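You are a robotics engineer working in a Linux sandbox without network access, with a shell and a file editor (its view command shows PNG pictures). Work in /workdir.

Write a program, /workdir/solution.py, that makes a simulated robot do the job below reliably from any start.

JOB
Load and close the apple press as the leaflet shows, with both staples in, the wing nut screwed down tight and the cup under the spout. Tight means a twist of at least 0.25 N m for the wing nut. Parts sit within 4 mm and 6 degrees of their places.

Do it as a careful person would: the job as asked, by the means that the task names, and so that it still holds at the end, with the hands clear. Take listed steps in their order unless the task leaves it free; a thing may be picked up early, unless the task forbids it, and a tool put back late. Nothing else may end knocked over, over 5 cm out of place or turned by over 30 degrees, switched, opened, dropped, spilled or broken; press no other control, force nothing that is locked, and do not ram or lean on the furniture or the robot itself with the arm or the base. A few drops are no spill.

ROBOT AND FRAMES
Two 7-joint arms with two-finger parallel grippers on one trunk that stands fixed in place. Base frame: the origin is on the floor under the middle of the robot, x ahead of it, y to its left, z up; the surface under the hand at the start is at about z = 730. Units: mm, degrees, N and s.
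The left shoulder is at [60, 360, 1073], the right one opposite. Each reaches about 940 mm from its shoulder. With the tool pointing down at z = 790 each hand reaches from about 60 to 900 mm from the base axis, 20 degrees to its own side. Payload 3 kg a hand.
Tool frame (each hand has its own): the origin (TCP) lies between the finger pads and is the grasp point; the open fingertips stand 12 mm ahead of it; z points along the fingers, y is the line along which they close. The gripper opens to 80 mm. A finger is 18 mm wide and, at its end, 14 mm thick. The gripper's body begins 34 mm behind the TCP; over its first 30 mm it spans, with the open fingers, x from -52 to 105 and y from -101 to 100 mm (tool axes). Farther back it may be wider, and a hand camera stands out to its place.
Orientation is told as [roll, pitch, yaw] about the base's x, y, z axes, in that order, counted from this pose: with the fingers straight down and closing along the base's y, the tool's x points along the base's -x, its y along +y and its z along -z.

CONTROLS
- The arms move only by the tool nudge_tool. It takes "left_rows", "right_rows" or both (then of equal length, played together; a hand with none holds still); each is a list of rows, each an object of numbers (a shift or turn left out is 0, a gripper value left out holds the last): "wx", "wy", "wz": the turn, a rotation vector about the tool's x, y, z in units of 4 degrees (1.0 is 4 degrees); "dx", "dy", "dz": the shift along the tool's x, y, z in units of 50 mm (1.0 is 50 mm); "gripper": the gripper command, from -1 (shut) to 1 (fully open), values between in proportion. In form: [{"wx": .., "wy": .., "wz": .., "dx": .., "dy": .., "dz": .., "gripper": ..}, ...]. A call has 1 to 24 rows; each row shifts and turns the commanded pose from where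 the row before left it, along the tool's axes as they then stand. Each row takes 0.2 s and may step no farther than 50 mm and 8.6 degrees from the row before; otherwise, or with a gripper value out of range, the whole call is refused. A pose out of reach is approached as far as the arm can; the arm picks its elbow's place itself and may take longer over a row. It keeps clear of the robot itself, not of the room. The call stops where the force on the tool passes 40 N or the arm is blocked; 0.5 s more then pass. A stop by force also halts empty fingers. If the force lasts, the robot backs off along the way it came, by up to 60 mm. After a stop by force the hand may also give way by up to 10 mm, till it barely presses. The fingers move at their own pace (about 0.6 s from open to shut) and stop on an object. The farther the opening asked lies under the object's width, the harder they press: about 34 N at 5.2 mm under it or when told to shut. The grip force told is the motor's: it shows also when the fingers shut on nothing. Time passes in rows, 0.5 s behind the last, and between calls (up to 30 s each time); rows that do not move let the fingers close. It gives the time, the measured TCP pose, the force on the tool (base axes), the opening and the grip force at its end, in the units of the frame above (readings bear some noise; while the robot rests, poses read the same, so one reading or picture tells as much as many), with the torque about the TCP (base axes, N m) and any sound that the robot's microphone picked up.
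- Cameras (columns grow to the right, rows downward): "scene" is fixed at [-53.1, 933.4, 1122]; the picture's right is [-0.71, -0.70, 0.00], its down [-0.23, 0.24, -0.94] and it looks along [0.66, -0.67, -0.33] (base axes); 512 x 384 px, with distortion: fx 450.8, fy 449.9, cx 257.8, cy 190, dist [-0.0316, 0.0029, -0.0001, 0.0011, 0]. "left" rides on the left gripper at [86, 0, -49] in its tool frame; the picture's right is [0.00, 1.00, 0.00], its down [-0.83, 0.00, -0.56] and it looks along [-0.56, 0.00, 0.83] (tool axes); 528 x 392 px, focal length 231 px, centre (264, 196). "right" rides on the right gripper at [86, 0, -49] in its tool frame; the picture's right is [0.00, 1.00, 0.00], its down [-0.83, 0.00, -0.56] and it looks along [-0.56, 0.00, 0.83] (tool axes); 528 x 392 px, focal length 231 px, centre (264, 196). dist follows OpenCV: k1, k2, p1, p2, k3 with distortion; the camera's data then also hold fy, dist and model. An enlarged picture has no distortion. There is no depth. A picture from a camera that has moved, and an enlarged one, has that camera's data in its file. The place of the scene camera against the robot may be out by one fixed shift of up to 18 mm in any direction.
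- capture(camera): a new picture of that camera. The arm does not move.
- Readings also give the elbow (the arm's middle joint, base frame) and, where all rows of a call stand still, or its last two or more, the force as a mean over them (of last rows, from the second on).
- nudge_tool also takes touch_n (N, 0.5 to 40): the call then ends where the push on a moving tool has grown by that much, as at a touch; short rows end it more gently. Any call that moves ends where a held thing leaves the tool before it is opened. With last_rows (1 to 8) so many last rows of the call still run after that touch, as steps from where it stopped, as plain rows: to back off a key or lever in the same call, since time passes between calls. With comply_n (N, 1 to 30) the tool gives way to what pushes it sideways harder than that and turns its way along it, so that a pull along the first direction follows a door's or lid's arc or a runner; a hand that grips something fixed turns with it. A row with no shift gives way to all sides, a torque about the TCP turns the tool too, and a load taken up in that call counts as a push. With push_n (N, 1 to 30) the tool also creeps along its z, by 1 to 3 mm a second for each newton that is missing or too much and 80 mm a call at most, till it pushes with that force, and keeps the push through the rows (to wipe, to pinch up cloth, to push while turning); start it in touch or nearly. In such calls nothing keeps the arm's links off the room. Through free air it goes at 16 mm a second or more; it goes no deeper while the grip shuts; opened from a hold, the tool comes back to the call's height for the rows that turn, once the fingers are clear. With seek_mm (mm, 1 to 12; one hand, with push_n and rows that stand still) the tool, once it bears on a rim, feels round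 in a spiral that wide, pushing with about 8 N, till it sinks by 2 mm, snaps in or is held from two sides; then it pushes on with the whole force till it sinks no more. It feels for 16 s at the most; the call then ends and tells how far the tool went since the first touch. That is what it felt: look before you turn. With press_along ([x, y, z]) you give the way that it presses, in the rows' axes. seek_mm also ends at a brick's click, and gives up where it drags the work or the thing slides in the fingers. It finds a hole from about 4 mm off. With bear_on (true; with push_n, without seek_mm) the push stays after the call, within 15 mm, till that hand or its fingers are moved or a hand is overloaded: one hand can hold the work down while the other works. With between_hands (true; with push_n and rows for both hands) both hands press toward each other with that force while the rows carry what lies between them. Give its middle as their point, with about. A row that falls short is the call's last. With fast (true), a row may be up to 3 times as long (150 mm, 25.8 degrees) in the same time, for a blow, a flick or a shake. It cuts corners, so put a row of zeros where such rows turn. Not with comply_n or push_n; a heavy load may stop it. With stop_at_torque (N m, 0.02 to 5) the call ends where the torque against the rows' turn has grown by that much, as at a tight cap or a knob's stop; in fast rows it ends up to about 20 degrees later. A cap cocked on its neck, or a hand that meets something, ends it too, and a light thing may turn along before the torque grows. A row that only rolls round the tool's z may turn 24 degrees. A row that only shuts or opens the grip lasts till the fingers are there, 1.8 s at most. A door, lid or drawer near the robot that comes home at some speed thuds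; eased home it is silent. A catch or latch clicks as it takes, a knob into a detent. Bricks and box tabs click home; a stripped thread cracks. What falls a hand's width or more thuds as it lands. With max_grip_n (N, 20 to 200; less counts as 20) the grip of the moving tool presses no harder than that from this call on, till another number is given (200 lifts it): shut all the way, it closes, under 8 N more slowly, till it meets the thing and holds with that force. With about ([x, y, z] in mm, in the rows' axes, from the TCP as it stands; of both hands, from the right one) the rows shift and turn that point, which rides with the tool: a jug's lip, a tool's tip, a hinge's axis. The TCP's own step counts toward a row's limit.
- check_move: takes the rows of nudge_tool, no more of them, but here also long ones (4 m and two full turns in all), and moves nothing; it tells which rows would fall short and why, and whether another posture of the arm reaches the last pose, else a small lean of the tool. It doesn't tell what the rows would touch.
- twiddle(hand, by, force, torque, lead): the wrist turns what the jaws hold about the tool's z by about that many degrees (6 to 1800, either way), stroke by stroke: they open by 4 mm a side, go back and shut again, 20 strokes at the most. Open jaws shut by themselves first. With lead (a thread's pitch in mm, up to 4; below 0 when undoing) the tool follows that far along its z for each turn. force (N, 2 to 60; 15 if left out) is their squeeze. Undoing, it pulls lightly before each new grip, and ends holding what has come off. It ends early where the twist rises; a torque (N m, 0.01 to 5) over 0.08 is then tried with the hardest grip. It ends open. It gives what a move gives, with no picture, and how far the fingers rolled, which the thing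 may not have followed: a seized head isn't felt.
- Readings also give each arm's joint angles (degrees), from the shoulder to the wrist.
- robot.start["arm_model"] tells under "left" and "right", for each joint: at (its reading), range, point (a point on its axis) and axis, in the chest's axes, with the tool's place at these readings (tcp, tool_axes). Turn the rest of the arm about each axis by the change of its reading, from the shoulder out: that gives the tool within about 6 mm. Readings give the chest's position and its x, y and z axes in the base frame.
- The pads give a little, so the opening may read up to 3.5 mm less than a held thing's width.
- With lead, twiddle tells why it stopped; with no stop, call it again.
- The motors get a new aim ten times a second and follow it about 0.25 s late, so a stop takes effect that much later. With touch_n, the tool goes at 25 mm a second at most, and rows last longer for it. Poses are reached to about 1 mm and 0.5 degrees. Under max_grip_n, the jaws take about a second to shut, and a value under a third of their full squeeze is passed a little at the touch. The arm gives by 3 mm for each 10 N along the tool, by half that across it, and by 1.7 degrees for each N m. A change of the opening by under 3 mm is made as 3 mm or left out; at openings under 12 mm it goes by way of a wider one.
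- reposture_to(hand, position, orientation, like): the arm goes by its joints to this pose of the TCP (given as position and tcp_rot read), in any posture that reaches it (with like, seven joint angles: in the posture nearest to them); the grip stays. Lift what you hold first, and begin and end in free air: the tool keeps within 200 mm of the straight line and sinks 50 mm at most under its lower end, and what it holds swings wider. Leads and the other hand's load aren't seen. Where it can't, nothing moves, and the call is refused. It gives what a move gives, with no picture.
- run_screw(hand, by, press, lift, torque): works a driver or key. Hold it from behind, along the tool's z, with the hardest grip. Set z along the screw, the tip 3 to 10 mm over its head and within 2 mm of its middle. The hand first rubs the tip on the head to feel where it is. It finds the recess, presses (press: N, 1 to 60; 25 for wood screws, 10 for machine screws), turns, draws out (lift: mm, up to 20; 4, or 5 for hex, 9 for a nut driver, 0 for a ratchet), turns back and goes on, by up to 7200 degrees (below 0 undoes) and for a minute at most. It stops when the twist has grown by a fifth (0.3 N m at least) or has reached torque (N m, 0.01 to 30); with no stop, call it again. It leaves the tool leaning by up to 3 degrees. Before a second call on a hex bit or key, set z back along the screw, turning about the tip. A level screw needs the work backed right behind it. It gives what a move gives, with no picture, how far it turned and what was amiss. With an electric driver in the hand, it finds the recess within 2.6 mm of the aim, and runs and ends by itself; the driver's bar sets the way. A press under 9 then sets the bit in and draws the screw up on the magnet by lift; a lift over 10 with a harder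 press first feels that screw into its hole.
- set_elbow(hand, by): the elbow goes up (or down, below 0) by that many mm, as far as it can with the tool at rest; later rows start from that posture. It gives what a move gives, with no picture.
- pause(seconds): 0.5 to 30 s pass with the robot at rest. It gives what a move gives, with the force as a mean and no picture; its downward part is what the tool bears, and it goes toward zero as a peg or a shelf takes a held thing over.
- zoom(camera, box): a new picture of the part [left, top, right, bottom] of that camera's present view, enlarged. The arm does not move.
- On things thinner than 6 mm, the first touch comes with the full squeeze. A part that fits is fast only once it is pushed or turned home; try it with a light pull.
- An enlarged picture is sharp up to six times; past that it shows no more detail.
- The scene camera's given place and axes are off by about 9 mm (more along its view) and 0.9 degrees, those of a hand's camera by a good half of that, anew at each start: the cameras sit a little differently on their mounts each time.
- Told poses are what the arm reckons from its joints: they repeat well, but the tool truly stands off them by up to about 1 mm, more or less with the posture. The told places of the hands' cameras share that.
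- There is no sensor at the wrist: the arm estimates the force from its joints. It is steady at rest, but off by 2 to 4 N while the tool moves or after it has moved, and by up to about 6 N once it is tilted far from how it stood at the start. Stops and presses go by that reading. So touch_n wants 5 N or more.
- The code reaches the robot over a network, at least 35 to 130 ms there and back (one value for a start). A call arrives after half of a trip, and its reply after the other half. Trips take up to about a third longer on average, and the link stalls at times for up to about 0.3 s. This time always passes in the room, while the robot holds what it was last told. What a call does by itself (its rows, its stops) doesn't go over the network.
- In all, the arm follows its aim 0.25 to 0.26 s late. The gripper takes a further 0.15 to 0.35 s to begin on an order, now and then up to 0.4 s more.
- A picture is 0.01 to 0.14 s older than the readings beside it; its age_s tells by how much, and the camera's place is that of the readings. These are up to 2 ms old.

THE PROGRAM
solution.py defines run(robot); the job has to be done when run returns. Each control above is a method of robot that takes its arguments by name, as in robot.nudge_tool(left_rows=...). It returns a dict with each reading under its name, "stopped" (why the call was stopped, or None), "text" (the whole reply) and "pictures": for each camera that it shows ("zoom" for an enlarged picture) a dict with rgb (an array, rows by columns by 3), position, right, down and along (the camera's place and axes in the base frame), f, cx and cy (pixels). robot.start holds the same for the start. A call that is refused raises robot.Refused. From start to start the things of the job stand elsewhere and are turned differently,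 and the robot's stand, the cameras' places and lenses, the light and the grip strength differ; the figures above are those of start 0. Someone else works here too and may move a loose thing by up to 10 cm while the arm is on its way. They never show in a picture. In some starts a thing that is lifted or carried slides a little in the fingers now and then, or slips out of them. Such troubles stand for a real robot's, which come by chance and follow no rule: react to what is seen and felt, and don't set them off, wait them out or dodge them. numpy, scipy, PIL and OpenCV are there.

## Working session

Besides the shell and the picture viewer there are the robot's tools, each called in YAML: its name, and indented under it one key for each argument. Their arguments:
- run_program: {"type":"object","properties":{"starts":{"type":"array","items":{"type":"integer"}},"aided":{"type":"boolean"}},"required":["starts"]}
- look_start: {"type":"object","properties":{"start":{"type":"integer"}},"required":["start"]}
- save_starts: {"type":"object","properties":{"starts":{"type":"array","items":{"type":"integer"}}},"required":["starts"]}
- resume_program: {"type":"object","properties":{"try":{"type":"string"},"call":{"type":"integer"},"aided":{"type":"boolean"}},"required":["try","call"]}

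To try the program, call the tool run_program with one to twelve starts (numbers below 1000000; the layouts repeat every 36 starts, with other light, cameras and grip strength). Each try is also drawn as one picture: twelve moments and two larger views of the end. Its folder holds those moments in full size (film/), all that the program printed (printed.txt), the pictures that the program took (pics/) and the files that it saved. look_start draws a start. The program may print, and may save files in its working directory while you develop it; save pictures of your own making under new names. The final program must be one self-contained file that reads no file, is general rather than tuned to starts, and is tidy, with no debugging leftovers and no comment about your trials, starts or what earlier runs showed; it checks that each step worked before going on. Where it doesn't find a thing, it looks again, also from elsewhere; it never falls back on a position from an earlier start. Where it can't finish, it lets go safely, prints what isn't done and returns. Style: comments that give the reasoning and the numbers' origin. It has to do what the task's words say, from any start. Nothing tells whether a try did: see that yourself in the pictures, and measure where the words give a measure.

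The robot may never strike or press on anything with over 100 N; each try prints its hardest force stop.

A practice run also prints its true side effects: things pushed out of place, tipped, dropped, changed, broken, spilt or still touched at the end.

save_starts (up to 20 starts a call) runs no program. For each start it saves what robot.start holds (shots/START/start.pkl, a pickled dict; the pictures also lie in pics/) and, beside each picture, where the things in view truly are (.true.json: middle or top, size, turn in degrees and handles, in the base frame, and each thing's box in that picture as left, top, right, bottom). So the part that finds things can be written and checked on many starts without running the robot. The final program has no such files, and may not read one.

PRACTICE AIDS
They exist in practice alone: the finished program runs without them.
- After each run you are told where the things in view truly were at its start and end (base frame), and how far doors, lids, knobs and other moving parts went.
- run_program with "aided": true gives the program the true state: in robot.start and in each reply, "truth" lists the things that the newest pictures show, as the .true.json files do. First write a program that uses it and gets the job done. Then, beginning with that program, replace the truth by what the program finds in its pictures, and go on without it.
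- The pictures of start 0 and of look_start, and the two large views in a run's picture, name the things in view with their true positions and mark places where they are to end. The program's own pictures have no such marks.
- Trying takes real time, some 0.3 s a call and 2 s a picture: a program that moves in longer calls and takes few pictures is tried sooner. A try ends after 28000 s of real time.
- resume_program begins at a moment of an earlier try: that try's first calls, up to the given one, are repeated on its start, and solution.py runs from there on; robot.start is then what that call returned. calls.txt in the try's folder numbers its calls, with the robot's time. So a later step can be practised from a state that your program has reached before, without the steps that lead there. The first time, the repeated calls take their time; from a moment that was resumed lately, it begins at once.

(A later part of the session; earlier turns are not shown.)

```bash
cd /workdir && cat dev/src/60_job.py | sed -n 1,330p
```

```text
# ---------------------------------------------------------------- the job

# Where the hands survey the table from: x, y, heading and lean. From 360 mm above it, well over
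# the screw, the views overlap so that each spot is seen from several sides.
STATIONS = {"right": [(680, -300, 0, 0), (640, -60, 25, 0),
                      (450, -380, -70, 20), (450, -60, 60, 20), (560, -200, 160, 20)],
            "left": [(680, 250, 0, 0), (640, 600, 25, 0),
                     (430, 620, 70, 20), (450, 200, -60, 20), (560, 400, -160, 20)]}
OTHER_STATIONS = {"right": [(720, -160, -30, 0), (600, -460, -100, 10), (400, -220, 0, 15), (560, -20, 110, 15)],
                  "left": [(720, 440, 30, 0), (580, 720, 100, 10), (400, 420, 0, 15), (580, 120, -110, 15)]}
# The parts that are easiest to tell come first; what is known is left out of the later searches.
SEARCH_ORDER = (STAND, PLATE, NUT, BOARD, LEAFLET, HOLDER, BASKET, BAG, BLOCK, CUP, STAPLE)
MOVED = 100.0  # the most that a thing is moved by, from the task
NEARBY = 2.1 * MOVED  # one that falls may roll about as far again
SEEN, HELD, GONE = 0.45, 0.4, 0.3  # an outline's support: a thing in its place has over 0.5, bare table under 0.2
IN_HAND = [(0.8, 0.5, 0.6, 0.6, 1, 0.6), (5, 0.5, 5, 2, 6, 3)]  # spreads in the tool's axes: as gripped, and slid
ASKEW = (3, 3, 4, 4, 4, 3)  # the spread of a part that may have caught on an edge
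ASKEW_FALL = 15.0  # a part that has turned in the fingers touches the table this much sooner
OFF_SHIFT, OFF_TURN = 2.6, 4.5  # the task's 4 mm and 6 degrees, less the cameras' error
SUSPECT, STRAYED = 1.1, 1.25  # a part that others rest on is looked at closely, and put on anew, at so many times that
TIGHT = 0.8  # N m: the task's 0.25, with room for a reading that is off by 0.2
NUT_OPENING, OVER_WINGS = 56.0, 34.0  # between two strokes the fingers keep 10 mm or more off hub and wings
MOST_ATTEMPTS = 18  # for one part: transfers, stages on the way, and recoveries


def screw_gap(stand, points):
    """How near to the screw those of the points are that lie lower than its top."""
    local = apply(inv(stand.pose), points)
    return norm(local[local[:, 2] < SCREW_TOP + 8, :2], axis=1).min(initial=np.inf)


class Job:
    def __init__(self, link):
        self.hands = {name: Hand(link, name) for name in HANDS}
        self.planner = Planner({name: hand.arm for name, hand in self.hands.items()})
        self.steps = leaflet_steps()
        self.things, self.table = [], None
        self.setbacks = Counter()  # for each choice of hand and grip

    # ------------------------------------------------------------ what is where

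    def all_of(self, kind):
        return [thing for thing in self.things if thing.kind is kind]

    @property
    def stand(self):
        return self.all_of(STAND)[0]

    def press(self):
        return self.all_of(STAND) + [thing for thing in self.things if thing.place]

    def loose(self, *kinds):
        return [thing for thing in besides(self.things, *self.press()) if not kinds or thing.kind in kinds]

    def placed(self, kind):
        return any(thing.place for thing in self.all_of(kind))

    def missing(self):
        return [kind for kind in SEARCH_ORDER if len(self.all_of(kind)) < kind.count]

    def undone(self):
        """The open places of each step that is not done, in the leaflet's order."""
        steps = [besides(step, *(thing.place for thing in self.things)) for step in self.steps]
        return [places for places in steps if places]

    def step_of(self, part):
        """The number of the step that has put a part in its place; below 0 if it is loose."""
        return max((k for k, step in enumerate(self.steps) if part.place in step), default=-1)

    def relief(self, hand):
        return Relief(besides(self.things, hand.thing))

    def off_screw(self, thing):
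        return norm(thing.middle()[:2] - self.stand.pose[:2, 3])

    def misfit(self, thing, place):
        """How far a part is off its place, as a share of what is allowed."""
        errors, middle = [], thing.kind.shape.middle
        for pose in place.poses():
            own = inv(self.stand.pose @ pose) @ thing.pose
            turn = norm(rotvec(own[:3, :3])) if place.period else tilt_of(own)
            errors.append(max(norm(apply(own, middle) - middle) / OFF_SHIFT, turn / OFF_TURN))
        return min(errors)

    def adopt(self):
        """Counts the parts that sit in their places, up to the first open step. The nut has to be tight as well."""
        for places in self.undone():
            for place in places:
                for part in self.loose(place.kind):
                    if part.kind is not NUT and self.misfit(part, place) < 1:
                        part.place = place
            if besides(places, *(thing.place for thing in self.things)):
                return

    # ------------------------------------------------------------ getting about

    def travel(self, hand, path, joints=None, strain=None):
        """Brings the hand to the path's start, in a posture from which it can follow the rest."""
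        arm, load, relief = hand.arm, hand.load(), self.relief(hand)
        if joints is None:
            (joints,), (strain,) = arm.solve(path[:1], relief)
        cost, way, _ = arm.best_way(hand.joints, hand.pose, path, relief, load)
        # A change of posture swings the hand about, so with a load it is the last resort.
        if cost < (IMPOSSIBLE if hand.thing else min(strain + 1.6, IMPOSSIBLE)) and hand.reaches(way):
            return self.follow(hand, way)
        gate = arm.gate(path[0])
        cost, way, joints = arm.best_way(joints, path[0], [gate], relief, load)
        if cost >= IMPOSSIBLE:
            raise Trouble(f"the {hand.name} hand finds no way")
        self.rise(hand)
        try:
            hand.reposture(gate, joints)
        except Refusal:
            # The robot finds a way more easily from a roomy spot, elbow up, and with the fingers down in between.
            hand.move(arm.ahead(hand.pose))
            hand.raise_elbow()
            hand.reposture(frame(hand.pose[:3, 3], DOWN), arm.easy)
            hand.reposture(gate, joints)
        self.follow(hand, way[::-1] + path[:1])

    def follow(self, hand, way):
        """The stand may have been moved since it was last seen, so the hand nears the screw by feel."""
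        points = np.vstack([HOUSING_POINTS, hand.load()])
        gaps = [min([screw_gap(stand, apply(pose, points)) for stand in self.all_of(STAND)] + [MOVED + 16])
                for pose in (hand.pose, *way)]
        for wary, legs in itertools.groupby(zip(np.diff(gaps) < 0, way), key=lambda leg: leg[0]):
            # 12 N are clear of a turning arm's error in force, and well short of what shifts or tips the stand.
            options = dict(step=20.0, touch_n=12.0) if wary else dict(step=30.0, turn=7.0) if hand.thing else {}
            try:
                hand.move(*(pose for _, pose in legs), **options)
            except Trouble as trouble:
                trouble.thing = trouble.thing or (self.stand if wary else None)
                raise

    def rise(self, hand):
        gate = hand.arm.gate(hand.pose)
        _, way, _ = hand.arm.best_way(hand.joints, hand.pose, [gate], self.relief(hand), hand.load())
        hand.move(*way)

    def park(self, hand):
        """Beside its own shoulder the hand is out of the other arm's way."""
        side = np.sign(hand.arm.shoulder[1])
        pose = frame((270, 620 * side, TABLE + 430), tool_axes(-30 * side, 0))
        if apart(hand.pose, pose)[0] > 20:
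            self.travel(hand, [pose])

    def call_up(self, name):
        for hand in self.hands.values():
            if hand.name != name:
                self.park(hand)
        return self.hands[name]

    # ------------------------------------------------------------ looking

    def tour(self, name, tools):
        """The views of one hand from those of the frames that it gets to."""
        hand, views = self.call_up(name), []
        hand.jaws(80)
        for tool in tools:
            try:
                self.travel(hand, [tool])
            except Trouble as trouble:
                print(f"One view is left out: {trouble}.")
            else:
                views.append(hand.look())
        return views

    def survey(self):
        """Looks over the whole table, and again from elsewhere if something is missing."""
        views = []
        for stations in (STATIONS, OTHER_STATIONS):
            for name, spots in stations.items():
                views += self.tour(name, [frame((x, y, TABLE + 360), tool_axes(*angles)) for x, y, *angles in spots])
            if self.table is None:
                self.first_sight(views)
            else:
                self.recognise(views, WORKSPACE)
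            if not self.missing():
                return

    def first_sight(self, views):
        """The fingers show how each camera sits, the bare table its colour cast. All parts stand upright so far."""
        for hand in self.hands.values():
            own = [view for view in views if view.camera is hand.camera]
            calibrate(own, hand.camera)
            hand.camera.tint = table_tint(own)
        self.table = table_outline(views)
        for kinds in (SEARCH_ORDER[:4], SEARCH_ORDER[:-1]):
            self.find(views, [kind for kind in self.missing() if kind in kinds], WORKSPACE, fallen=False)
            # Each thing is seen from several sides, which also trims the cameras' places.
            bodies = [Body([thing], thing.slack(5)) for thing in self.things]
            refine(views, bodies + [mount(hand.camera) for hand in self.hands.values()], self.things, (4, 3, 2, 1.5))
        self.find(views, self.missing(), WORKSPACE, fallen=False)

    def find(self, views, kinds, window, fallen):
        for kind in kinds:
            seats = [self.stand.pose @ pose for places in self.undone()[:1] for place in places
                     for pose in place.poses() if place.kind is kind and self.all_of(STAND)]
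            seats += [holder.pose @ frame((0, side * HOLDER_SEAT, HOLDER_TOP - PRONG))
                      for holder in self.all_of(HOLDER) for side in (1, -1) if kind is STAPLE]
            finder = Finder(views, kind, self.things, self.table, window)
            found = finder.find(seats, fallen and bool(kind.upright.choices))  # only what is carried can fall
            self.things += found[:kind.count - len(self.all_of(kind))]

    def recognise(self, views, window):
        """Checks the things that the views show, and looks for those that are missing."""
        if self.all_of(STAND):
            self.find_press(views, window)
        for thing in self.loose():
            within = ((window[0] < thing.middle()[:2]) & (thing.middle()[:2] < window[1])).all()
            if within and self.support_of(views, thing, least=80) < SEEN:
                self.things.remove(thing)
        for part, pose in self.strays(views, STRAYED).items():
            # It has to be put on anew, and so has all that came after it.
            later = [thing for thing in self.things if self.step_of(thing) > self.step_of(part) >= 0]
            for thing in [part, *later]:
                thing.place = None
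            part.pose = pose
        self.find(views, self.missing(), window, fallen=True)
        if self.all_of(STAND):
            self.adopt()

    def strays(self, views, limit):
        """The poses of those parts of the last two steps that seem to have been pushed out of their places.

        Once the plate is on, it holds the stack down and hides it.
        """
        last, found = max(map(self.step_of, self.things), default=0), {}
        for part in [] if self.placed(PLATE) else self.press()[1:]:
            kept = part.pose
            if self.step_of(part) >= last - 1 and (self.support_of(views, part, least=80) < GONE
                                                   or self.misfit(part, part.place) > limit):
                found[part] = part.pose
            part.pose = kept
        return found

    def look_around(self, trouble):
        """Looks from several sides at the thing that a trouble was about, or at where it was last."""
        thing, others = trouble.thing, besides(self.things, trouble.thing)
        lost = isinstance(trouble, Lost) and thing in self.loose()
        if lost:
            # The hand keeps clear of where it would have come down.
            thing.pose = shifted(thing.pose, z=-max(Relief(others).clearance([thing.pose], thing.kind.points, 0)[0], 0))
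        try:
            views = self.tour(*self.planner.viewpoints(thing.middle(), Relief(self.things)))
        finally:
            self.things = others if lost else self.things
        if views:
            self.recognise(views, thing.middle()[:2] + [[-NEARBY], [NEARBY]])
        for found in self.loose(thing.kind) if isinstance(trouble, Unseen) else ():
            if norm(found.middle() - thing.middle()) < 10:
                # It is there after all, as nearly as a poor fit tells; so next time a fainter outline will do.
                found.clearness = 0.7 * thing.clearness

    def support_of(self, views, thing, least=25):
        """Measures a thing anew and tells its outline's support; 1 if too little of it is in sight to doubt it."""
        # A part on the press is half hidden, so it takes a clearly better fit to show that it has moved.
        spreads = [thing.slack(shift) for shift in ((1, 3) if thing.place else (3,))]
        share = locate(views, [thing], self.things, spreads, least=least, margin=0.08)
        if share is None:
            return 1.0
        if thing.rocks or thing.pose[2, 3] > TABLE + BASE_TOP / 2:
            askew = Thing(thing.kind, thing.pose)
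            better = locate(views, [askew], besides(self.things, thing), [ASKEW], least=least) or 0.0
            if better > share + 0.1 and (thing.rocks or askew.rest.tilt(askew.pose) > LEVEL):
                thing.pose, share = askew.pose, better
        return share / thing.clearness

    def measure_press(self, views):
        share = locate(views, self.press(), self.things, [level(0.8, 0.25), level(2.5, 1)], self.stand.pose, least=60)
        if share is not None and share < GONE:
            raise Unseen(self.stand)
        if self.placed(NUT):
            # Only the cup is left. From so low down the base's rounded edges mislead by up to 3 mm; the ring does not.
            ring = Thing(RING, self.stand.pose)
            locate(views, [ring], besides(self.things, self.stand), [level(2, 0)], least=60)
            shift = ring.pose @ inv(self.stand.pose)
            for thing in self.press():
                thing.pose = shift @ thing.pose

    def find_press(self, views, window):
        try:
            self.measure_press(views)
        except Unseen:
            guesses = Finder(views, STAND, self.loose(), self.table, window).guesses(STAND.upright, [0], 4)
            locate(views, self.press(), self.things, [level(8, 5)], starts=[self.stand.pose, *guesses])

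    def measure_held(self, hand):
        """Takes a picture, measures how the part lies in the fingers and gives the view."""
        view, thing = hand.look(), hand.thing
        if hand.grip.exact:
            # Along the line of sight a fit can wander, so it takes a much better one to show a slide.
            starts = [thing.pose, view.tool @ inv(hand.grip.tool)]
            if (locate([view], [thing], self.things, IN_HAND, view.tool, starts, margin=0.18) or 1) < HELD:
                raise Trouble(f"the {thing.kind.name} does not lie in the fingers as it was gripped")
            hand.held = inv(view.tool) @ thing.pose
        return view

    # ------------------------------------------------------------ taking and giving

    def reach_for(self, hand, plan):
        """Brings the fingers to where the plan has them, checking on the way that all is still as it was."""
        thing, grip = plan.thing, plan.grip
        self.travel(hand, plan.path, plan.joints, plan.strain)
        if not hand.reaches(plan.path[1:]):
            raise Trouble(f"the {hand.name} arm cannot follow the way for the {thing.kind.name}")
        hand.jaws(plan.opening)
        views, planned = [hand.look()], thing.middle()
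        if self.support_of(views, thing) < SEEN:
            raise Unseen(thing)
        for other in besides(self.loose(), thing):
            # 260 mm are half the gripper's body, a part's radius, and the most that the part is moved by.
            if norm(other.middle() - planned) < 260 and self.support_of(views, other, least=80) < GONE:
                raise Unseen(other)
        self.measure_press(views)
        hand.way_out = grip.way_out(thing.pose)
        hand.move(grip.before(thing.pose, APPROACH))
        hand.come_to(thing, grip)
        # One more look, since the thing may have been moved during the way down.
        copy = Thing(thing.kind, thing.pose)
        share = locate([hand.look()], [copy], besides(self.things, thing), [thing.slack(2)]) or 1
        if share / thing.clearness < GONE:
            raise Unseen(thing)

    def take(self, hand, thing, grip):
        if thing.kind is BLOCK and grip.exact:
            self.check_side(hand, thing, grip)
        hand.grasp(thing, grip)
```

```bash
cd /workdir && cat dev/src/60_job.py | sed -n 330,660p
```

```text
        hand.grasp(thing, grip)
        hand.move(*self.way_up(hand), step=12.0)
        self.measure_held(hand)

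    def way_up(self, hand):
        """Frames that lift the held part. One that is under the tray or its spout is drawn out first."""
        points, stand = apply(hand.thing.pose, hand.thing.kind.points), Relief([self.stand])
        low, outwards = points[points[:, 2] < TABLE + SPOUT_FOOT], (points.mean(0) - self.stand.pose[:3, 3]) * [1, 1, 0]
        out = np.zeros(3)
        while (stand.under(low + out, 6) > TABLE + SPOUT_FOOT).any():
            out += 4 * outwards / norm(outwards)
        return [shifted(hand.pose, *out + [0, 0, z]) for z in ((2, LIFT) if out.any() else (LIFT,))]

    def check_side(self, hand, block, grip):
        """A block is 24 mm wide and 22 high. Which side is up is hard to see, but the jaws tell."""
        hand.jaws(0)
        if abs(hand.width - (24 + BLOCK_HEIGHT - grip.width)) < 0.8:
            (rest,) = besides(BLOCK.rests, block.rest)
            block.pose = block.pose @ inv(block.rest.centred) @ rest.centred
            raise Trouble("the block lies on its other side")

    def hand_over(self, giver, meeting):
        """Brings the held part to the meeting and gives the other hand, which then holds it."""
        thing, taker, grip = giver.thing, self.hands[meeting.hand], meeting.grip
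        self.travel(giver, [giver.tool_for(pose) for pose in (meeting.outside(), meeting.above(), meeting.at())])
        self.measure_held(giver)
        if hands_clash(inv(giver.held), giver.width, grip.tool, grip.width, 2.0):
            raise Trouble(f"the {thing.kind.name} has slid too far for the other hand to take it")
        self.travel(taker, [backed(meeting.at() @ grip.tool, back) for back in (WAIT, WAIT / 2, 0)])
        taker.jaws(grip.width + OPENINGS[1] + 4)
        try:
            giver.move(giver.tool_for(meeting.at()), step=30.0)
            self.measure_held(giver)
            for back in (WAIT / 2, 45):
                taker.move(backed(thing.pose @ grip.tool, back), step=25.0)
                giver.check_hold()
                scene = self.things + [Thing(GRIPPER, giver.pose), *fingers_at(giver.pose, giver.width)]
                locate([taker.look()], [thing], scene, [(1.5,) * 6])
            taker.come_to(thing, grip)
            taker.grasp(thing, grip)
            giver.let_go(OPENINGS[1])
        finally:
            # The empty hand backs away first, and then out of the other's way.
            empty = giver if taker.thing else taker
            empty.jaws(empty.width + RELEASE * (empty is taker))
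            empty.move(backed(empty.pose, 30), step=8.0)
            empty.move(backed(empty.pose, WAIT - 60))
            self.park(empty)
        self.measure_held(taker)
        return taker

    def give(self, hand, goal):
        """Carries the held part to the goal and lowers it there; it is still held afterwards."""
        self.travel(hand, [hand.tool_for(pose) for pose in (goal.outside(), goal.above(), goal.at())])
        if goal.place:
            self.measure_press([self.measure_held(hand)])
        # What catches on an edge is lifted and tried again a little to the side.
        for aside in ((0, 0), (0, 0), (1.5, 0), (0, 1.5), (-1.5, 0), (0, -1.5)):
            hand.move(hand.tool_for(goal.above()), step=15.0)
            view = self.measure_held(hand)
            if goal.place:
                self.measure_press([view])
            if goal.place and hand.thing.kind is STAPLE:
                down = self.pin(hand, goal, view, aside)
            else:
                hand.settle(hand.tool_for(goal.at(*aside, goal.rise)))
                down = hand.lower(goal.at(*aside), goal.fall if goal.place else ASKEW_FALL)
            if down:
                return
            hand.move(at_height(hand.pose, hand.tool_for(goal.above())[2, 3]), step=12.0)
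        raise Trouble(f"the {hand.thing.kind.name} does not go down where it should", goal.place and self.stand)

    def pin(self, hand, goal, view, aside):
        """Puts a staple into the lugs and tells whether it went down.

        The halves may stand too far apart for both prongs at once. So the staple tilts, one
        prong goes in a little and draws its half up, and the other one follows as it rights itself.
        """
        halves, level_pose = self.all_of(BASKET), goal.at()
        refine([view], [Body([half], level(1.5, 1.5)) for half in halves], self.things)
        holes = np.vstack([apply(half.pose, [(x, HOLE_Y, LUG_TOP) for x in (HOLE_X, -HOLE_X)]) for half in halves])
        holes = apply(inv(level_pose), holes + self.stand.pose[:3, :2] @ aside)
        lead, other = sorted(holes[np.argsort(norm(holes, axis=1))[:2]], key=lambda hole: -abs(hole[1]))
        side = np.sign(lead[1])
        line = (lead - other) / norm(lead - other)
        axes = rot([0, 0, -np.degrees(np.arcsin(side * line[0]))])

        def staple(tip, height, tilt):
            """The staple's frame with the leading tip at a height over a point."""
            at_tip = frame(tip + [0, 0, height], axes @ rot([-side * tilt, 0, 0]))
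            return level_pose @ at_tip @ frame((0, -side * HOLE_Y, 0))

        # Tilted by 15 degrees, the other prong, 24 mm away, is 6 mm higher: still clear when this one is 4 mm in.
        hand.move(hand.tool_for(staple(lead, 6, 15)), step=10.0, turn=4.0)
        hand.settle(hand.tool_for(staple(lead, 3, 15)))
        drawn = other + 2 * HOLE_Y * line
        for pose in (staple(lead, -4, 15), staple(drawn, -4, 15), staple(drawn, -5, 0), staple(drawn, -16, 0)):
            if hand.feel(hand.tool_for(pose), step=1.0):
                return False
        # With both prongs in, the staple takes the halves along to the middle.
        hand.feel(hand.tool_for(goal.at(z=PRONG - 18)), step=1.0)
        return hand.lower(hand.pose @ hand.held @ frame((0, 0, 18 - PRONG)))

    def release(self, hand, pose, ease=0.0):
        """Lets go of the part, which then stands at about this pose, and gives two views of it."""
        thing = hand.thing
        if ease:
            hand.move(shifted(hand.pose, z=ease))
        hand.let_go(RELEASE + 2)
        thing.pose = pose
        hand.move(shifted(hand.pose, *HOVER / 2 * hand.grip.way_out(pose)), step=10.0)
        views = [hand.look()]
        hand.move(shifted(hand.pose, z=HOVER / 2))
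        return views + [hand.look()]

    def free_spot(self, hand):
        """A goal on the table for the held part. One that was aimed at before has not worked, so it counts as taken."""
        relief = Relief(besides(self.things, hand.thing) + hand.aims)
        goal = self.planner.free_spot(hand.name, hand.grip, hand.thing, relief, self.table)
        hand.aims.append(Thing(hand.thing.kind, goal.at()))
        return goal

    def transfer(self, plan):
        hand, thing, goal = self.call_up(plan.hand), plan.thing, plan.goal
        self.reach_for(hand, plan)
        if isinstance(goal, (Drag, Flip)):
            if isinstance(goal, Drag):
                hand.draw(goal.at() @ plan.grip.tool)
            else:
                hand.turn_over(goal)
            thing.pose, thing.detours = goal.at(), thing.detours + 1
            raise Lost(thing, "has been moved to where a grip fits")
        self.take(hand, thing, plan.grip)
        if isinstance(goal, Meeting):
            hand = self.hand_over(hand, goal)
            goal = goal.onward or self.free_spot(hand)
        self.give(hand, goal)
        if thing.kind is NUT and goal.place:
            foot = hand.pose[:3, 3] - [0, 0, hand.grip.tool[2, 3]]
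            thing.pose = upright(*foot, yaw_of(hand.pose @ hand.held))
            hand.thing = None
            return self.screw_down(hand, thing, goal.place)
        # The finger inside a basket half rests on the bag and would drag it along as it opens.
        views = self.release(hand, goal.at(), 2.0 * (thing.kind is BASKET and bool(goal.place)))
        if goal.place:
            self.measure_press(views)
        if self.support_of(views, thing) < GONE:
            raise Unseen(thing)
        self.adopt()
        thing.detours += not thing.place
        if goal.place and not thing.place:
            raise Trouble(f"the {thing.kind.name} seems to be off its place", thing)
        for part in self.strays(views, SUSPECT) if goal.place else ():
            raise Trouble(f"a {part.kind.name} seems to have been pushed out of its place", part)

    # ------------------------------------------------------------ the wing nut

    def screw_down(self, hand, nut, place):
        """Turns the nut, which is on the screw and in the jaws, down in half turns till it is tight."""
        for _ in range(20):  # 12 mm at a pitch of 2 mm are 12 half turns
            before = hand.pose
            tight = self.stroke(hand)
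            sunk = before[2, 3] - hand.pose[2, 3]
            nut.pose = upright(*nut.pose[:3, 3] - [0, 0, sunk], yaw_of(nut.pose) + yaw_of(hand.pose @ inv(before)))
            hand.jaws(NUT_OPENING)
            hand.move(shifted(hand.pose, z=OVER_WINGS))
            if tight and nut.pose[2, 3] - (self.stand.pose @ place.pose)[2, 3] > 5:
                raise Trouble("the wing nut jams above the plate", nut)
            if tight:
                nut.place = place
                return
            hand.roll(-180, 22.5)
            self.grip_nut(hand, nut)
        raise Trouble("the wing nut does not get tight", nut)

    def grip_nut(self, hand, nut):
        """The pads may slip on the hub, so the wings are looked at anew.

        The fingers come down 35 degrees ahead, close behind the wings, which they push once it gets hard.
        """
        foot = nut.pose[:3, 3]
        locate([hand.look()], [nut], self.things, [level(1, 3), level(1, 20)])
        nut.pose = upright(*foot, yaw_of(nut.pose))
        heading = yaw_of(hand.pose @ frame(axes=DOWN))
        tool = frame(foot + [0, 0, 21], tool_axes(heading + wrap(yaw_of(nut.pose) - 35 - heading, 180), 0))
        hand.move(shifted(tool, z=30))
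        if hand.feel(tool):
            raise Trouble("the fingers touched the wing nut on their way down", nut)
        hand.settle(tool)
        hand.jaws(0)

    def stroke(self, hand):
        """Turns as far as the wrist goes, pushing lightly; tells whether the nut got tight."""
        for _ in range(8):
            room = hand.arm.roll_room(hand.joints)
            if room > 8 and hand.roll(min(room, 240), 10, push_n=5, stop_at_torque=0.5):
                # The torque reads true only at rest, so the last of the way goes in small steps.
                for _ in range(4):
                    hand.roll(4, 2)
                    if hand.reading("wrist_torque")[2] > TIGHT:
                        hand.roll(-2, 2)
                        return True
        return False

    def resume_nut(self, nut, place):
        """Goes back to a nut that is on the screw already."""
        choices = [choice for choice in NUT.upright.choices if choice[1].exact]
        (takes,) = self.planner.takes([nut.pose], choices, Relief(self.things))
        if not takes:
            raise Trouble("no hand gets at the wing nut", nut)
        name, grip = min(takes, key=lambda choice: takes[choice][1])
        hand = self.call_up(name)
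        hand.jaws(NUT_OPENING)
        self.travel(hand, [shifted(nut.pose @ grip.tool, z=OVER_WINGS)])
        self.grip_nut(hand, nut)
        self.screw_down(hand, nut, place)

    # ------------------------------------------------------------ all steps

    def advance(self, places):
        """One transfer towards filling one of the places."""
        for part in self.loose():
            part.keep_above_table()
        parts = self.loose(places[0].kind)
        if parts[0].kind is NUT and self.off_screw(parts[0]) < 4:
            return self.resume_nut(parts[0], places[0])
        # Parts on the tray (103 mm in radius) but not in their places are in the way. The top one comes off first.
        astray = [part for part in self.loose() if self.off_screw(part) < 115 and part.middle()[2] > TABLE + TRAY_FLOOR]
        if astray[1:] or besides(astray, *parts):
            parts = [max(astray, key=lambda part: part.middle()[2])]
            plans = self.planner.aside(self.things, parts[0], self.table)
        else:
            parts = astray or parts
            goals = [Goal(pose, place, self.stand) for place in places for pose in place.poses()]
            plans = self.planner.choose(self.things, parts, goals, self.table)
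        if not plans:
            raise Trouble(f"no grip brings the {parts[0].kind.name} to where it has to go", parts[0])
        plan = min(plans, key=lambda plan: plan.cost + self.setbacks[plan.hand, plan.grip])
        try:
            self.transfer(plan)
        except Trouble:
            self.setbacks[plan.hand, plan.grip] += 1
            raise

    def set_down(self, hand):
        """Puts down, by feel, what the hand still holds after a trouble."""
        thing = hand.thing
        for pose in self.way_up(hand):
            hand.feel(pose, step=10.0, touch=15.0)
        goal = self.free_spot(self.call_up(hand.name))
        self.travel(hand, [hand.tool_for(goal.at(z=2 * LIFT)), hand.tool_for(goal.at())])
        hand.lower(goal.at(), ASKEW_FALL)
        self.release(hand, goal.at())
        return Trouble(f"the {thing.kind.name} was put down", thing)

    def clear_hands(self):
        """Opens the hands a little and takes them up."""
        for hand in self.hands.values():
            if hand.pose[2, 3] < TABLE + SCREW_TOP + 80:
                hand.let_go(RELEASE)
                hand.feel(shifted(hand.pose, *HOVER * hand.way_out), step=10.0, touch=15.0)
                hand.way_out = np.array(UP)
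                self.rise(hand)

    def recover(self, troubles):
        """Frees the hands and looks at what the troubles were about."""
        troubles += [self.set_down(hand) for hand in self.hands.values() if hand.thing]
        self.clear_hands()
        while troubles:
            trouble = troubles.pop()
            if trouble.thing in self.things:
                self.look_around(trouble)
        if self.missing():
            self.survey()

    def work(self):
        """Goes through the steps. After each trouble it recovers, and plans anew from what it then sees."""
        for hand in self.hands.values():
            hand.move(at_height(hand.pose, TABLE + 370))
        self.survey()
        troubles, attempts = [], Counter()
        while self.undone():
            places = self.undone()[0]
            kind = places[0].kind
            attempts[tuple(places)] += 1
            if attempts[tuple(places)] > MOST_ATTEMPTS:
                raise Trouble(f"the {kind.name} does not get into its place")
            if not troubles and not (self.all_of(STAND) and self.loose(kind)):
                raise Trouble(f"the {(kind if self.all_of(STAND) else STAND).name} is not to be seen")
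            try:
                if troubles:
                    self.recover(troubles)
                else:
                    self.advance(places)
            except Trouble as trouble:
                print(f"Looking again: {trouble}.")
                troubles.append(trouble)

    def leave(self):
        """Lets go safely of what is still held, and takes the hands clear of the table."""
        for hand in self.hands.values():
            with suppress(Trouble):
                if hand.thing:
                    self.set_down(hand)
            if hand.thing:  # there is no way to a free spot, so it goes onto whatever is below
                hand.feel(at_height(hand.pose, TABLE))
                hand.let_go(RELEASE)
        self.clear_hands()
        for hand in self.hands.values():
            self.park(hand)


def run(robot):
    job = Job(Link(robot))
    for action in (job.work, job.leave):
        try:
            action()
        except Exception as error:  # whatever it is, the hands still have to let go
            print(f"Giving up: {error}.")
    undone = ", ".join(place.kind.name for places in job.undone() for place in places)
    print(f"Not done, since these are not in place: {undone}." if undone else
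          "The press is loaded and closed, the wing nut is tight and the cup is under the spout.")
```

```bash
cd /workdir && cat tmp/ar7.py && cat tmp/ar8.py && cat dev/x4.py && cat dev/res.py && cat dev/cfg7.py && cat dev/build.sh
```

```text
from st8 import *
import glob,os,re
runs=sorted(d.split('/')[-1] for d in glob.glob('/workdir/runs/05[16]_start*') if '== cup' in open(d+'/dev.txt').read())
CASES=[(k,r) for k in (BAG,BASKET,STAPLE,BOARD,BLOCK,PLATE,NUT,CUP) for r in range(len(k.rests)) if (k,r)!=(STAPLE,0)]
def case(n):
    rng=np.random.default_rng(n); kind,R=CASES[n%len(CASES)]; run=runs[rng.integers(len(runs))]
    call=int(re.search(r'^(\d+) == '+kind.name,open(f'/workdir/runs/{run}/dev.txt').read(),re.M)[1])
    th,table,pl=state(run,call); stand=[t for t in th if t.kind is STAND][0]
    own=[t for t in th if t.kind is kind and not t.place]; part=own[rng.integers(len(own))]; start=part.middle(); rel=Relief(besides(th,part))
    while True:
        xy=(start+rng.uniform(0,1.1)*(stand.pose[:3,3]-start))[:2]+rng.normal(0,70,2); part.pose=kind.rests[R].at(*xy,TABLE,rng.uniform(0,360))
        if rel.clearance([part.pose],kind.points,2)[0]>-1 and on_table(table,part.middle())>kind.shape.radius: break
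    step=[s for s in leaflet_steps() if s[0].kind is kind][0]; place=step[rng.integers(len(step))]
    return rng,run,th,table,pl,part,stand,[Goal(p,place,stand) for p in place.poses()],R,xy
if __name__=='__main__':
  for n in range(int(sys.argv[1]),int(sys.argv[2])):
    rng,run,th,table,pl,part,stand,goals,R,xy=case(n); hist=[]; t0=time.time()
    for k in range(6):
        plans=pl.choose(th,[part],goals,table)
        if not plans: hist.append('NONE'); break
        p=min(plans,key=lambda p:p.cost); g=p.goal; hist.append(f'{"Place" if g.place else type(g).__name__[:4]}{p.cost:.0f}')
        if g.place or isinstance(g,Meeting): break
        part.detours+=1
        part.pose=between(part.pose,g.at(),1-min(1,rng.uniform(0,14)/apart(part.pose,g.at())[0])) if isinstance(g,Drag) else g.at()
    print(n,part.kind.name,R,run[-3:],np.round(xy),round(norm(xy-stand.pose[:2,3])),':',*hist,f'{time.time()-t0:.0f}s',flush=True)
from ar7 import *
ims=[]
for n in map(int,sys.argv[1:]):
    rng,run,th,table,pl,part,stand,goals,R,xy=case(n)
    H=Relief(th).heights; im=cv2.applyColorMap(np.uint8(np.clip((H-TABLE)*1.0+30*(H>TABLE),0,255)),cv2.COLORMAP_TURBO); c=lambda p:tuple(np.int32((np.asarray(p)[:2]-Relief.CORNER)/2)[::-1].tolist())
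    cv2.polylines(im,[np.int32((table-Relief.CORNER)/2)[:,::-1].copy()],True,(255,255,255))
    for k in range(4):
        cv2.circle(im,c(part.middle()),3,(255,255,255),-1)
        rel=Relief(besides(th,part)); a=pl.takes([part.pose],part.rest.choices,rel)[0]; b=pl.takes_of(part,part.rest.choices,th)
        plans=pl.choose(th,[part],goals,table); print(n,part.middle(),'takes w/o own',len(a),'with',len(b),'exact',sum(g.exact for _,g in b),Counter(type(p.goal).__name__ for p in plans),[round(v[1],1) for v in b.values()][:6])
        if not plans: break
        p=min(plans,key=lambda p:p.cost); part.detours+=1; part.pose=p.goal.at()
        if not isinstance(p.goal,Drag): break
    ims.append(im[200:620,250:1000][::-1,::-1]); 
cv2.imwrite('a.png',np.vstack(ims))

# go on with the job from the moment after an injected drop, till that kind of part is done
CASES=[('056_start300',317,None,BASKET),('056_start314',166,None,BASKET)]
def run(robot):
    def off(case):
        L=pickle.load(open(f'/workdir/runs/{case[0]}/log.pkl','rb'))[0]; d=L[case[1]-1][2]
        return sum(norm(np.subtract(d[k],robot.start[k])) for k in ('left_position','right_position'))
    name,call,_,kind=min(CASES,key=off); job=rebuilt(robot,name,call)
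    N=pickle.load(open(f'/workdir/runs/{name}/log.pkl','rb'))[1]; last=[n for n in N if n[0]<=call][-1]; hand=job.hands[last[1]]
    thing=min(job.loose(kind),key=lambda t:norm(t.middle()-last[2][:3,3])); thing.pose=hand.pose@inv(last[2])@thing.pose
    troubles=[Lost(thing,'was dropped')]
    try:
        for _ in range(14):
            places=job.undone()[0]
            if places[0].kind is not kind: break
            try: job.recover(troubles) if troubles else job.advance(places)
            except Trouble as t: print(t); troubles.append(t)
        print('next',job.undone()[0][0].kind.name); job.leave()
    except Exception: print(traceback.format_exc()[-900:])
    open('dev.txt','w').write('\n'.join(LINES)+'\n'); pickle.dump((LOG,NOTES,None,MARKS),open('log.pkl','wb'))

# resume with the job's state rebuilt from a logged try (DEV ONLY)
def rebuilt(robot,run,call,holder=None,kind=None):
    L,N,model,M=pickle.load(open(f'/workdir/runs/{run}/log.pkl','rb'))
    KINDS={k.name:k for k in SEARCH_ORDER}; rd={}
    for _,_,d in L[:call]: rd.update(d)
    rd.update(robot.start); rd['arm_model']=model; link=LogLink(robot); link.readings=rd
    JOB[0]=job=DevJob(link); job.table=[m for m in M if m[0]<=call][-1][4]
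    for n in N:
        c=job.hands[n[1]].camera; c.pose,c.tint=n[4],n[5]
        if n[0]<=call: last=n
    job.things=[Thing(KINDS[a],b) for a,b,c in last[6]]
    for t,(a,b,c) in zip(job.things,last[6]):
        if c: t.place=min((p for s in job.steps for p in s if p.kind is t.kind),key=lambda p:_Job.misfit(job,t,p))
    if holder:
        h=job.hands[holder]; assert last[1]==holder
        h.thing=min(job.loose(kind),key=lambda t:norm(t.middle()-last[2][:3,3])); h.held=inv(last[2])@h.thing.pose
        h.grip=min((g for _,g in kind.upright.choices),key=lambda g:sum(apart(g.tool,inv(h.held)))); h.check_hold()
    return job
_repo=Hand.reposture
def reposture(self,goal,joints):
    try: _repo(self,goal,joints); print('repo ok',f1(goal[:3,3],0),f1(joints,0),f1(self.joints,0))
    except Refusal: print('repo REFUSED from',f1(self.pose[:3,3],0),f1(self.joints,0),'to',f1(goal[:3,3],0),f1(joints,0)); raise
Hand.reposture=reposture
def run(robot):
    job=rebuilt(robot,*STATE); hand=job.hands[STATE[2]]
    try: TEST(job,hand)
    except Exception: print(traceback.format_exc()[-700:])

_r=np.random.default_rng()
CHANCE={'bag':.45,'basket half':.45,'staple':.45,'board':.45,'block':.3,'thrust plate':.5,'wing nut':.5,'cup':.5}
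LEFT=Counter({k.name:k.count for k in SEARCH_ORDER})
_take=DevJob.take
def take(self,hand,thing,grip):
    _take(self,hand,thing,grip); name=thing.kind.name
    if LEFT[name]>0:
        LEFT[name]-=1
        if _r.random()<CHANCE[name]:
            way=self.plan.path[2:-2]
            if not hand.reaches(way): return
            rows=rows_along(hand.pose,way,30.,7.); n=int(min(3+_r.exponential(5),len(rows)-3)); rows=rows[:n+2]
            if n<2: return
            rows[n-2]['gripper']=float(min((hand.width+30)/40-1,1)); held=hand.held; hand.thing=None
            hand.play(rows); thing.pose=hand.pose@held; hand.jaws(0); hand.play([{}]*3)
            raise Lost(thing,'was DROPPED')
DevJob.take=take
#!/bin/bash
cd /workdir; cat dev/src/*.py > dev/press.py; cat dev/press.py "$@" > solution.py; python3 -m py_compile solution.py
```

```bash
cd /workdir && cat dev/src/20_parts.py | sed -n 105,400p
```

```text
def in_hand(points, opening, swell):
    """Which points, in the tool's frame, lie in the gripper, grown by swell."""
    folded = np.c_[points[:, 0], np.abs(points[:, 1]) - opening / 2, points[:, 2]]
    return HOUSING.holds(points, swell) | FINGER.holds(folded, swell)


def tool_axes(heading, lean, roll=0.0):
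    """The hand leans towards the heading, the camera on its upper side; below 0 away from it."""
    return rot([0, 0, heading]) @ rot([roll, 0, 0]) @ rot([0, lean, 0]) @ DOWN


class Grip:
    """A way to hold a part: the tool's frame in the part's. Low cost means a surer hold.

    A grip that is rolled or skewed against the part's faces, which may themselves slant, gets to more
    places. The part may then turn between the pads, so such a grip is not exact: it only serves to move it aside.
    width is the part's between the pads, span the room that it takes between them before they shut.
    way is the direction in which the fingers leave the part as it lies; they come in along the same line.
    """

    def __init__(self, x, y, tip, heading, lean, width, cost=0.0, roll=0.0, skew=0.0, exact=True, slant=0.0, way=UP):
        # tip is the height of the fingers' lowest corner: 12 mm ahead of the TCP, 9 mm aside.
        depth = 12 * np.cos(np.radians(lean)) + 9 * abs(np.sin(np.radians(lean)))
        self.tool = frame((x, y, tip + depth), tool_axes(heading + skew, lean, slant + roll))
        self.width, self.lean, self.roll, self.skew, self.way, self.rest = width, lean, roll, skew, way, None
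        self.span = width / np.cos(np.radians(skew)) + 18 * np.tan(np.radians([abs(skew), abs(roll)])).sum()
        self.exact = exact and not roll and not skew
        self.cost = cost + abs(lean) / 60 + abs(roll) / 8 + abs(skew) / 18

    def way_out(self, pose):
        """The way in the base frame, for a part at this pose; it tilts along if that lies askew."""
        return (pose @ inv(self.rest.frame))[:3, :3] @ self.way

    def before(self, pose, distance):
        """The tool's frame this far before it gets to a part at this pose."""
        return shifted(pose @ self.tool, *distance * self.way_out(pose))

    def swung(self, pose):
        """Where a skewed grip may turn the part to while the jaws shut."""
        middle = apply(pose, self.tool[:3, 3])
        return frame(middle, rot([0, 0, self.skew])) @ frame(-middle) @ pose


def bag_grips():
    # Across the bag. At the press the inner finger has to pass the screw, hence off the middle.
    for x, heading, lean in itertools.product((0, 26, -26), (0, 180), (0, 15, -15, 25, -25, 35, 45)):
        back = np.sqrt(72 ** 2 - max(abs(x) - 9, 0) ** 2)
        yield Grip(x, (15 + back) / 2, 46 + max(lean - 30, 0) / 4, heading, lean, back - 15, abs(x) / 40)
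    # At the edge of the reach also nearer to an end, where the two faces are askew anyway.
    for x, heading, lean in itertools.product((0, 26, -26, 44, -44), (0, 180), (0, -30, 30, 45)):
        back, wedge = np.sqrt(72 ** 2 - x ** 2), np.degrees(np.arcsin(x / 72)) / 2
        for roll, skew in itertools.product((0, 12, -12, 22, -22), (0, 15, -15, 30, -30)):
            yield Grip(x, (15 + back) / 2, 54, heading, lean, back - 14, abs(x) / 25, roll, skew - wedge, exact=False)


def basket_grips():
    # On the top of one stave; the middle ones carry the half in balance. At the press
    # only 10 mm of it stand above the bag, so the shallow grip is for taking it from there.
    for k, flip, lean in itertools.product(range(-4, 5), (0, 180), (0, -25, 25, 45, 52)):
        x, y, _ = apply(upright(0, 0, 0, k * STAVE_PITCH), [0, 79.2, 0])
        for depth, cost in ((15, 0), (8.5, 2)):
            yield Grip(x, y, BASKET_HEIGHT - depth, k * STAVE_PITCH + flip, lean, 9, cost + 0.15 * k * k)


def arch_grips():
    # Arch up, its weight would twist it out of a grip on a lug. So one finger goes in under the arch, from an open
    # end, and the pads take the last two staves at their seam, which slants by 17 degrees. The more the hand leans,
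    # the deeper the pads get before its body meets the arch; at the half's top end the lug is in their way.
    for side, (lean, depth) in itertools.product((1, -1), ((35, 1), (45, 7))):
        yield Grip(73.9 * side, -depth, 9, 90, lean, 9, (7 - depth) / 6, slant=-17 * side, way=(0, 0.9, 0.44))
        yield Grip(73.9 * side, -BASKET_HEIGHT, 9, -90, lean, 9, 2, slant=17 * side, way=(0, -0.9, 0.44))


def staple_grips():
    # By the tab's narrow sides the gripper's long body passes beside the screw.
    # The more the hand leans, the less of the prongs its camera sees.
    for (x, tip), heading, lean in itertools.product(((2, 11), (-2, 11), (0, 16)), (0, 180), (0, -15, -30, 20, 40)):
        yield Grip(x, 0, PRONG + tip, heading, lean, 22, max(lean, 0) / 40 + (tip - 11) / 20)
    for heading, lean in itertools.product((90, -90), (0, -25, 25, 45)):
        yield Grip(0, 0, PRONG + 11, heading, lean, 5, 1.0)
    # At the edge of the reach, to lay it down nearer by.
    for heading, lean in itertools.product(range(0, 360, 90), (-42, 58)):
        yield Grip(0, 0, PRONG + 13, heading, lean, 5 if heading % 180 else 22, 1.0, exact=False)


def board_grips():
    # By the handle, lengthwise or across.
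    for flip, lean in itertools.product((0, 180), (0, -20, 20, -35, 35, 45)):
        yield Grip(0, 41.4, BOARD_THICKNESS + 2, 90 + flip, lean, 39.5)
        for x in (0, 10, -10):
            yield Grip(x, 41.4, BOARD_THICKNESS + 2, flip, lean, 14.5, 0.2 + abs(x) / 40)


def block_grips():
    # At 23 mm off the middle the inner finger has the most room between the screw and a board's handle.
    for y, heading, lean in itertools.product((0, 14, -14, 23, -23, 29, -29), (90, -90), (0, -24, 24, -35, 35, 45)):
        yield Grip(0, y, 3, heading, lean, 24, abs(y) / 40)
    # Next to the press or the leaflet, the gripper's long body has to turn or tilt away.
    for y, heading, lean, side in itertools.product((0, 32, -32), (90, -90), (0, -35, 35), (1, -1)):
        for roll, skew in ((0, 30), (0, 45), (15, 0), (15, 30), (-15, 30)):
            yield Grip(0, y, 13 if roll else 3, heading, lean, 24, abs(y) / 40, side * roll, side * skew)


def plate_grips():
    for heading, lean in itertools.product(range(0, 360, 30), (0, -20, 20, 35)):
        yield Grip(0, 0, 7.5, heading, lean, 34)


def plate_scoops():
    # Upside down it shows only its disc, which is wider than the jaws open. So the hand rolls,
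    # and its lower finger comes down to the table 8 mm beside the rim, to go under it (see Flip).
    for heading, side in itertools.product(range(0, 360, 30), (1, -1)):
        x, y, _ = rot([0, 0, heading]) @ [0, -29.5 * side, 0]
        yield Grip(x, y, 33, heading, 0, 80, exact=False, slant=SCOOP * side)


def nut_grips():
    # By the hub; the wings pass out between the fingers up to 40 degrees askew.
    for flip, askew, tip in itertools.product((0, 180), (0, 20, -20, 40, -40), (9, 18)):
        for lean, roll in ((0, 0), (-25, 0), (25, 0), (0, 15), (0, -15)):
            yield Grip(0, 0, tip, flip + askew, lean, 36, abs(askew) / 50 + (tip - 9) / 20, roll, exact=not lean)


def cup_grips():
    # A high grip, a little off the middle, keeps the hand clearer of the spout.
    for heading in range(0, 360, 15):
        for lean in (0, -15, -28, -40, 20, 40, 58):
            yield Grip(0, 0, 19, heading, lean, 52.5)
        for lean in (0, -10, -21):
            yield Grip(*rot([0, 0, heading])[:2, 0] * -5, 33, heading, lean, 53.5, 0.6)


def pinches(spots, tip, heading, width, slant=0.0, cost=0.0):
    """Grips on a part that has tipped over, at spots which leave room for the other hand."""
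    return [Grip(x, y, tip, heading + flip, lean, width, cost, roll, skew, slant=slant * np.cos(np.radians(flip)))
            for (x, y), flip, lean in itertools.product(spots, (0, 180), (0, -20, 20, 40))
            for roll, skew in ((0, 0), (0, 25), (0, -25), (0, 45), (0, -45), (18, 0), (-18, 0))]


class Rest:
    """A way for a part to lie on something level; turn takes it there from upright.

    period is the turn about the vertical after which it looks the same, 0 if it is round, and
    levels are the heights at which its section is telling. The grips are given as it lies.
    """

    def __init__(self, shape, turn, period, levels, grips=()):
        axes = rot(turn)
        self.frame = frame((0, 0, -(shape.corners @ axes[2]).min()), axes)
        self.centred = shifted(self.frame, *-(axes @ shape.middle)[:2])
        self.period, self.yaws, self.levels = period, range(0, period or 10, 10), levels
        self.choices = list(itertools.product(HANDS, grips := list(grips)))
        for grip in grips:
            grip.tool, grip.rest = inv(self.frame) @ grip.tool, self

    def at(self, x, y, z, yaw):
        """The part's frame when it lies like this, its middle over a point."""
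        return upright(x, y, z, yaw) @ self.centred

    def tilt(self, pose):
        return tilt_of(pose @ inv(self.frame))


class Kind:
    """A sort of part. tint is its colour against the table's (see View.tints); its first rest is upright."""

    def __init__(self, name, shape, count, tint, upright_rest, *other_rests):
        self.name, self.shape, self.count, self.tint = name, shape, count, tint
        self.upright = Rest(shape, (0, 0, 0), *upright_rest)
        self.rests = [self.upright] + [Rest(shape, *rest) for rest in other_rests]
        self.points = shape.surface(9)
        self.core = np.vstack([0.6 * solid.surface(9) + 0.4 * solid.middle for solid in shape.solids])


# The rests follow from each shape: the faces, and pairs of edges, on which it can come to lie.
FINGERTIP = Kind("finger", FINGER, 2, None, (360, ()))
GRIPPER = Kind("gripper", HOUSING, 2, None, (360, ()))
STAND = Kind("stand", stand_shape(), 1, (1.1, 0.18), (360, (17, 86)))
RING = Kind("ring", stand_shape(plain=True), 1, None, (360, ()))  # the stand, seen by the mark for the cup
LEAFLET = Kind("leaflet", leaflet_shape(), 1, None, (360, (2,)))
LEAFLET.upright.yaws = range(-120, -55, 5)  # it faces its reader
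HOLDER = Kind("staple holder", holder_shape(), 1, (0.23, 0.38), (180, (33,)))
BAG = Kind("bag", bag_shape(), 2, (0.12, 0.26), (360, (25, 62), bag_grips()),
           ((90, 0, 0), 360, (20,), pinches([(30, -37), (-30, -37)], 18, 0, BAG_HEIGHT)),
           ((-90, 0, 0), 360, (54,), pinches([(30, 37), (-30, 37)], 27, 0, BAG_HEIGHT)))
BASKET = Kind("basket half", basket_shape(), 2, (0.25, 0.25), (360, (40, 86), basket_grips()),
              ((-90, 0, 0), 360, (6, 72), pinches([(79, 25)], 64, 90, 10, 9) + pinches([(-79, 25)], 64, 90, 10, -9)),
              ((90, 0, 0), 360, (10, 74), arch_grips()),
              ((0, 180, 0), 360, (40, 86),
               [grip for grip in basket_grips() if grip.cost < 1.1 and abs(grip.lean) < 50]))
STAPLE = Kind("staple", staple_shape(), 2, (0.25, 0.6), (180, (PRONG + 3,), staple_grips()),
              ((0, 90, 0), 360, (5,), pinches([(PRONG - 1, 0)], 1, 0, 31) + pinches([(14, 0)], 1, 0, 28, cost=1)
               + pinches([(PRONG + 20, 0)], 1, 0, 22, cost=1)),
              ((101.5, 0, 0), 360, (20, 30), pinches([(0, 1 - PRONG)], 11, 90, 7)
               + pinches([(0, -PRONG - 20)], 6, 90, 5, cost=1)))
BOARD = Kind("board", board_shape(), 2, (0.15, 0.29), (360, (11,), board_grips()),
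             # A finger has to keep out of the notch for the screw, 20 mm wide, in the middle of the straight edge.
             ((154, 0, 0), 360, (22,), pinches([(21, -36.6), (-21, -36.6)], 13, 0, 70.5, -13)),
             ((90, 0, 0), 360, (12, 44), pinches([(42, -6), (-42, -6)], 40, 0, BOARD_THICKNESS)),
             ((-90, 0, 0), 360, (32, 70), pinches([(45, 6), (-45, 6)], 54, 0, BOARD_THICKNESS)))
BLOCK = Kind("block", block_shape(), 4, (0.25, 0.15), (180, (21,), block_grips()),
             ((0, 90, 0), 180, (23,), pinches([(11, 34), (11, -34)], 4, 90, BLOCK_HEIGHT)))
PLATE = Kind("thrust plate", plate_shape(), 1, (-0.55, 0.13), (0, (5,), plate_grips()),
             ((180, 0, 0), 0, (19,), plate_scoops()))
NUT = Kind("wing nut", nut_shape(), 1, (0.9, 0.08), (180, (18,), nut_grips()),
           ((90, 0, 0), 360, (18,), pinches([(33, -18), (-33, -18)], 7, 0, 11)
            + pinches([(0, -15)], 7, 0, 30) + pinches([(0, -1)], 7, 90, 36, cost=1)),
           ((180, 0, 0), 180, (12,), pinches([(33, 0), (-33, 0)], 2, 0, 11) + pinches([(0, 0)], 9, 0, 36)))
CUP = Kind("cup", cup_shape(), 1, (-0.02, -0.07), (0, (43,), cup_grips()),
           ((0, 84.6, 0), 360, (25,), pinches([(13, 0)], 14, 0, 49)),
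           ((0, 180, 0), 0, (43,), [grip for heading in (0, 60, 120) for grip in pinches([(0, 0)], 27, heading, 48)]))


class Thing:
    """A part and where it is believed to be; place is set once it sits on the press."""

    def __init__(self, kind, pose):
        self.kind, self.pose, self.place, self.detours = kind, pose, None, 0
        self.clearness = 1.0  # how well it shows from near by, against other things

    def middle(self):
        return apply(self.pose, self.kind.shape.middle)

    @property
    def rest(self):
        return min(self.kind.rests, key=lambda rest: rest.tilt(self.pose))

    @property
    def askew(self):
        return self.rest.tilt(self.pose) > 0.01

    @property
    def rocks(self):
        """Whether it may have tipped onto a round side, where it can come to rest at any tilt."""
        return self.kind in (BAG, BASKET, BOARD, NUT) and self.rest is not self.kind.upright

    def keep_above_table(self):
        """A fit that is free to tilt may reach a little into the table, where no plan would find room for it."""
        self.pose = shifted(self.pose, z=max(TABLE - apply(self.pose, self.kind.shape.corners)[:, 2].min(), 0))

    def slack(self, shift):
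        """The spread (see Body) if it may be off by about this much. What lies level is kept level."""
        turn, askew = min(shift, 60 * shift / self.kind.shape.radius), self.askew
        return shift, shift, askew, askew, askew, turn if self.rest.period or askew else 0

    def reach(self, eye, rays):
        """How far each ray from the eye gets before it comes within 1 mm of the thing."""
        reach = np.full(len(rays), np.inf)
        near = norm(np.cross(rays, self.middle() - eye), axis=1) < self.kind.shape.radius + 1
        if near.any():
            reach[near] = self.kind.shape.reach(apply(inv(self.pose), eye), rays[near] @ self.pose[:3, :3], 1.0)
        return reach


def fingers_at(tool, opening):
    return [Thing(FINGERTIP, tool @ upright(0, 0, 0, yaw) @ frame((0, opening / 2, 0))) for yaw in (0, 180)]


class Place:
    """Where a part goes, in the stand's frame.

    It comes in level from the offset entry, at the height rise above the place, and
    then sinks. It may stop short by fall: where the fingers find no room, or the thread begins.
    """

    def __init__(self, kind, pose, entry=(0, 0), rise=20.0, fall=0.0, period=None):
        self.kind, self.pose, self.entry, self.rise, self.fall = kind, pose, entry, rise, fall
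        self.period = kind.upright.period if period is None else period

    def poses(self):
        return [self.pose @ upright(0, 0, 0, yaw) for yaw in range(0, 360, self.period or 30)]


def leaflet_steps():
    """The leaflet's steps 2 to 10; x and y are scaled off its view from above."""
    boards = DISC_TOP + BAG_HEIGHT
    lower = boards + BOARD_THICKNESS
    upper = lower + BLOCK_HEIGHT
    plate = upper + BLOCK_HEIGHT
    nut = plate + PLATE_HEIGHT
    sides = (1, -1)
    # The ways in keep each part off the screw and clear of the tray's rim or of the layer below.
    # The bags go a little further out, since the basket can only push them inwards.
    return [[Place(BAG, upright(0, 0.5 * s, DISC_TOP, 90 - 90 * s), (0, 45 * s), 25) for s in sides],
            [Place(BASKET, upright(0, 0, TRAY_FLOOR, 90 - 90 * s), (0, 60 * s), 30, fall=8) for s in sides],
            [Place(STAPLE, upright(HOLE_X * s, 0, TRAY_FLOOR + LUG_TOP - PRONG, 0), (15 * s, 0), PRONG + 8)
             for s in sides],
            [Place(BOARD, upright(0, 0, boards, 90 - 90 * s), (0, 40 * s), 42) for s in sides],
            [Place(BLOCK, upright(40 * s, 0, lower, 0), (20 * s, 0), 28) for s in sides],
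            [Place(BLOCK, upright(0, 30 * s, upper, 90), (0, 25 * s), 15) for s in sides],
            [Place(PLATE, upright(0, 0, plate, 0), rise=SCREW_TOP - plate + 8)],
            [Place(NUT, upright(0, 0, nut, 0), rise=SCREW_TOP - nut + 8, fall=SCREW_TOP - nut - 6, period=0)],
            [Place(CUP, upright(RING_X, 0, BASE_TOP, 0), (16, 0), 4)]]
```

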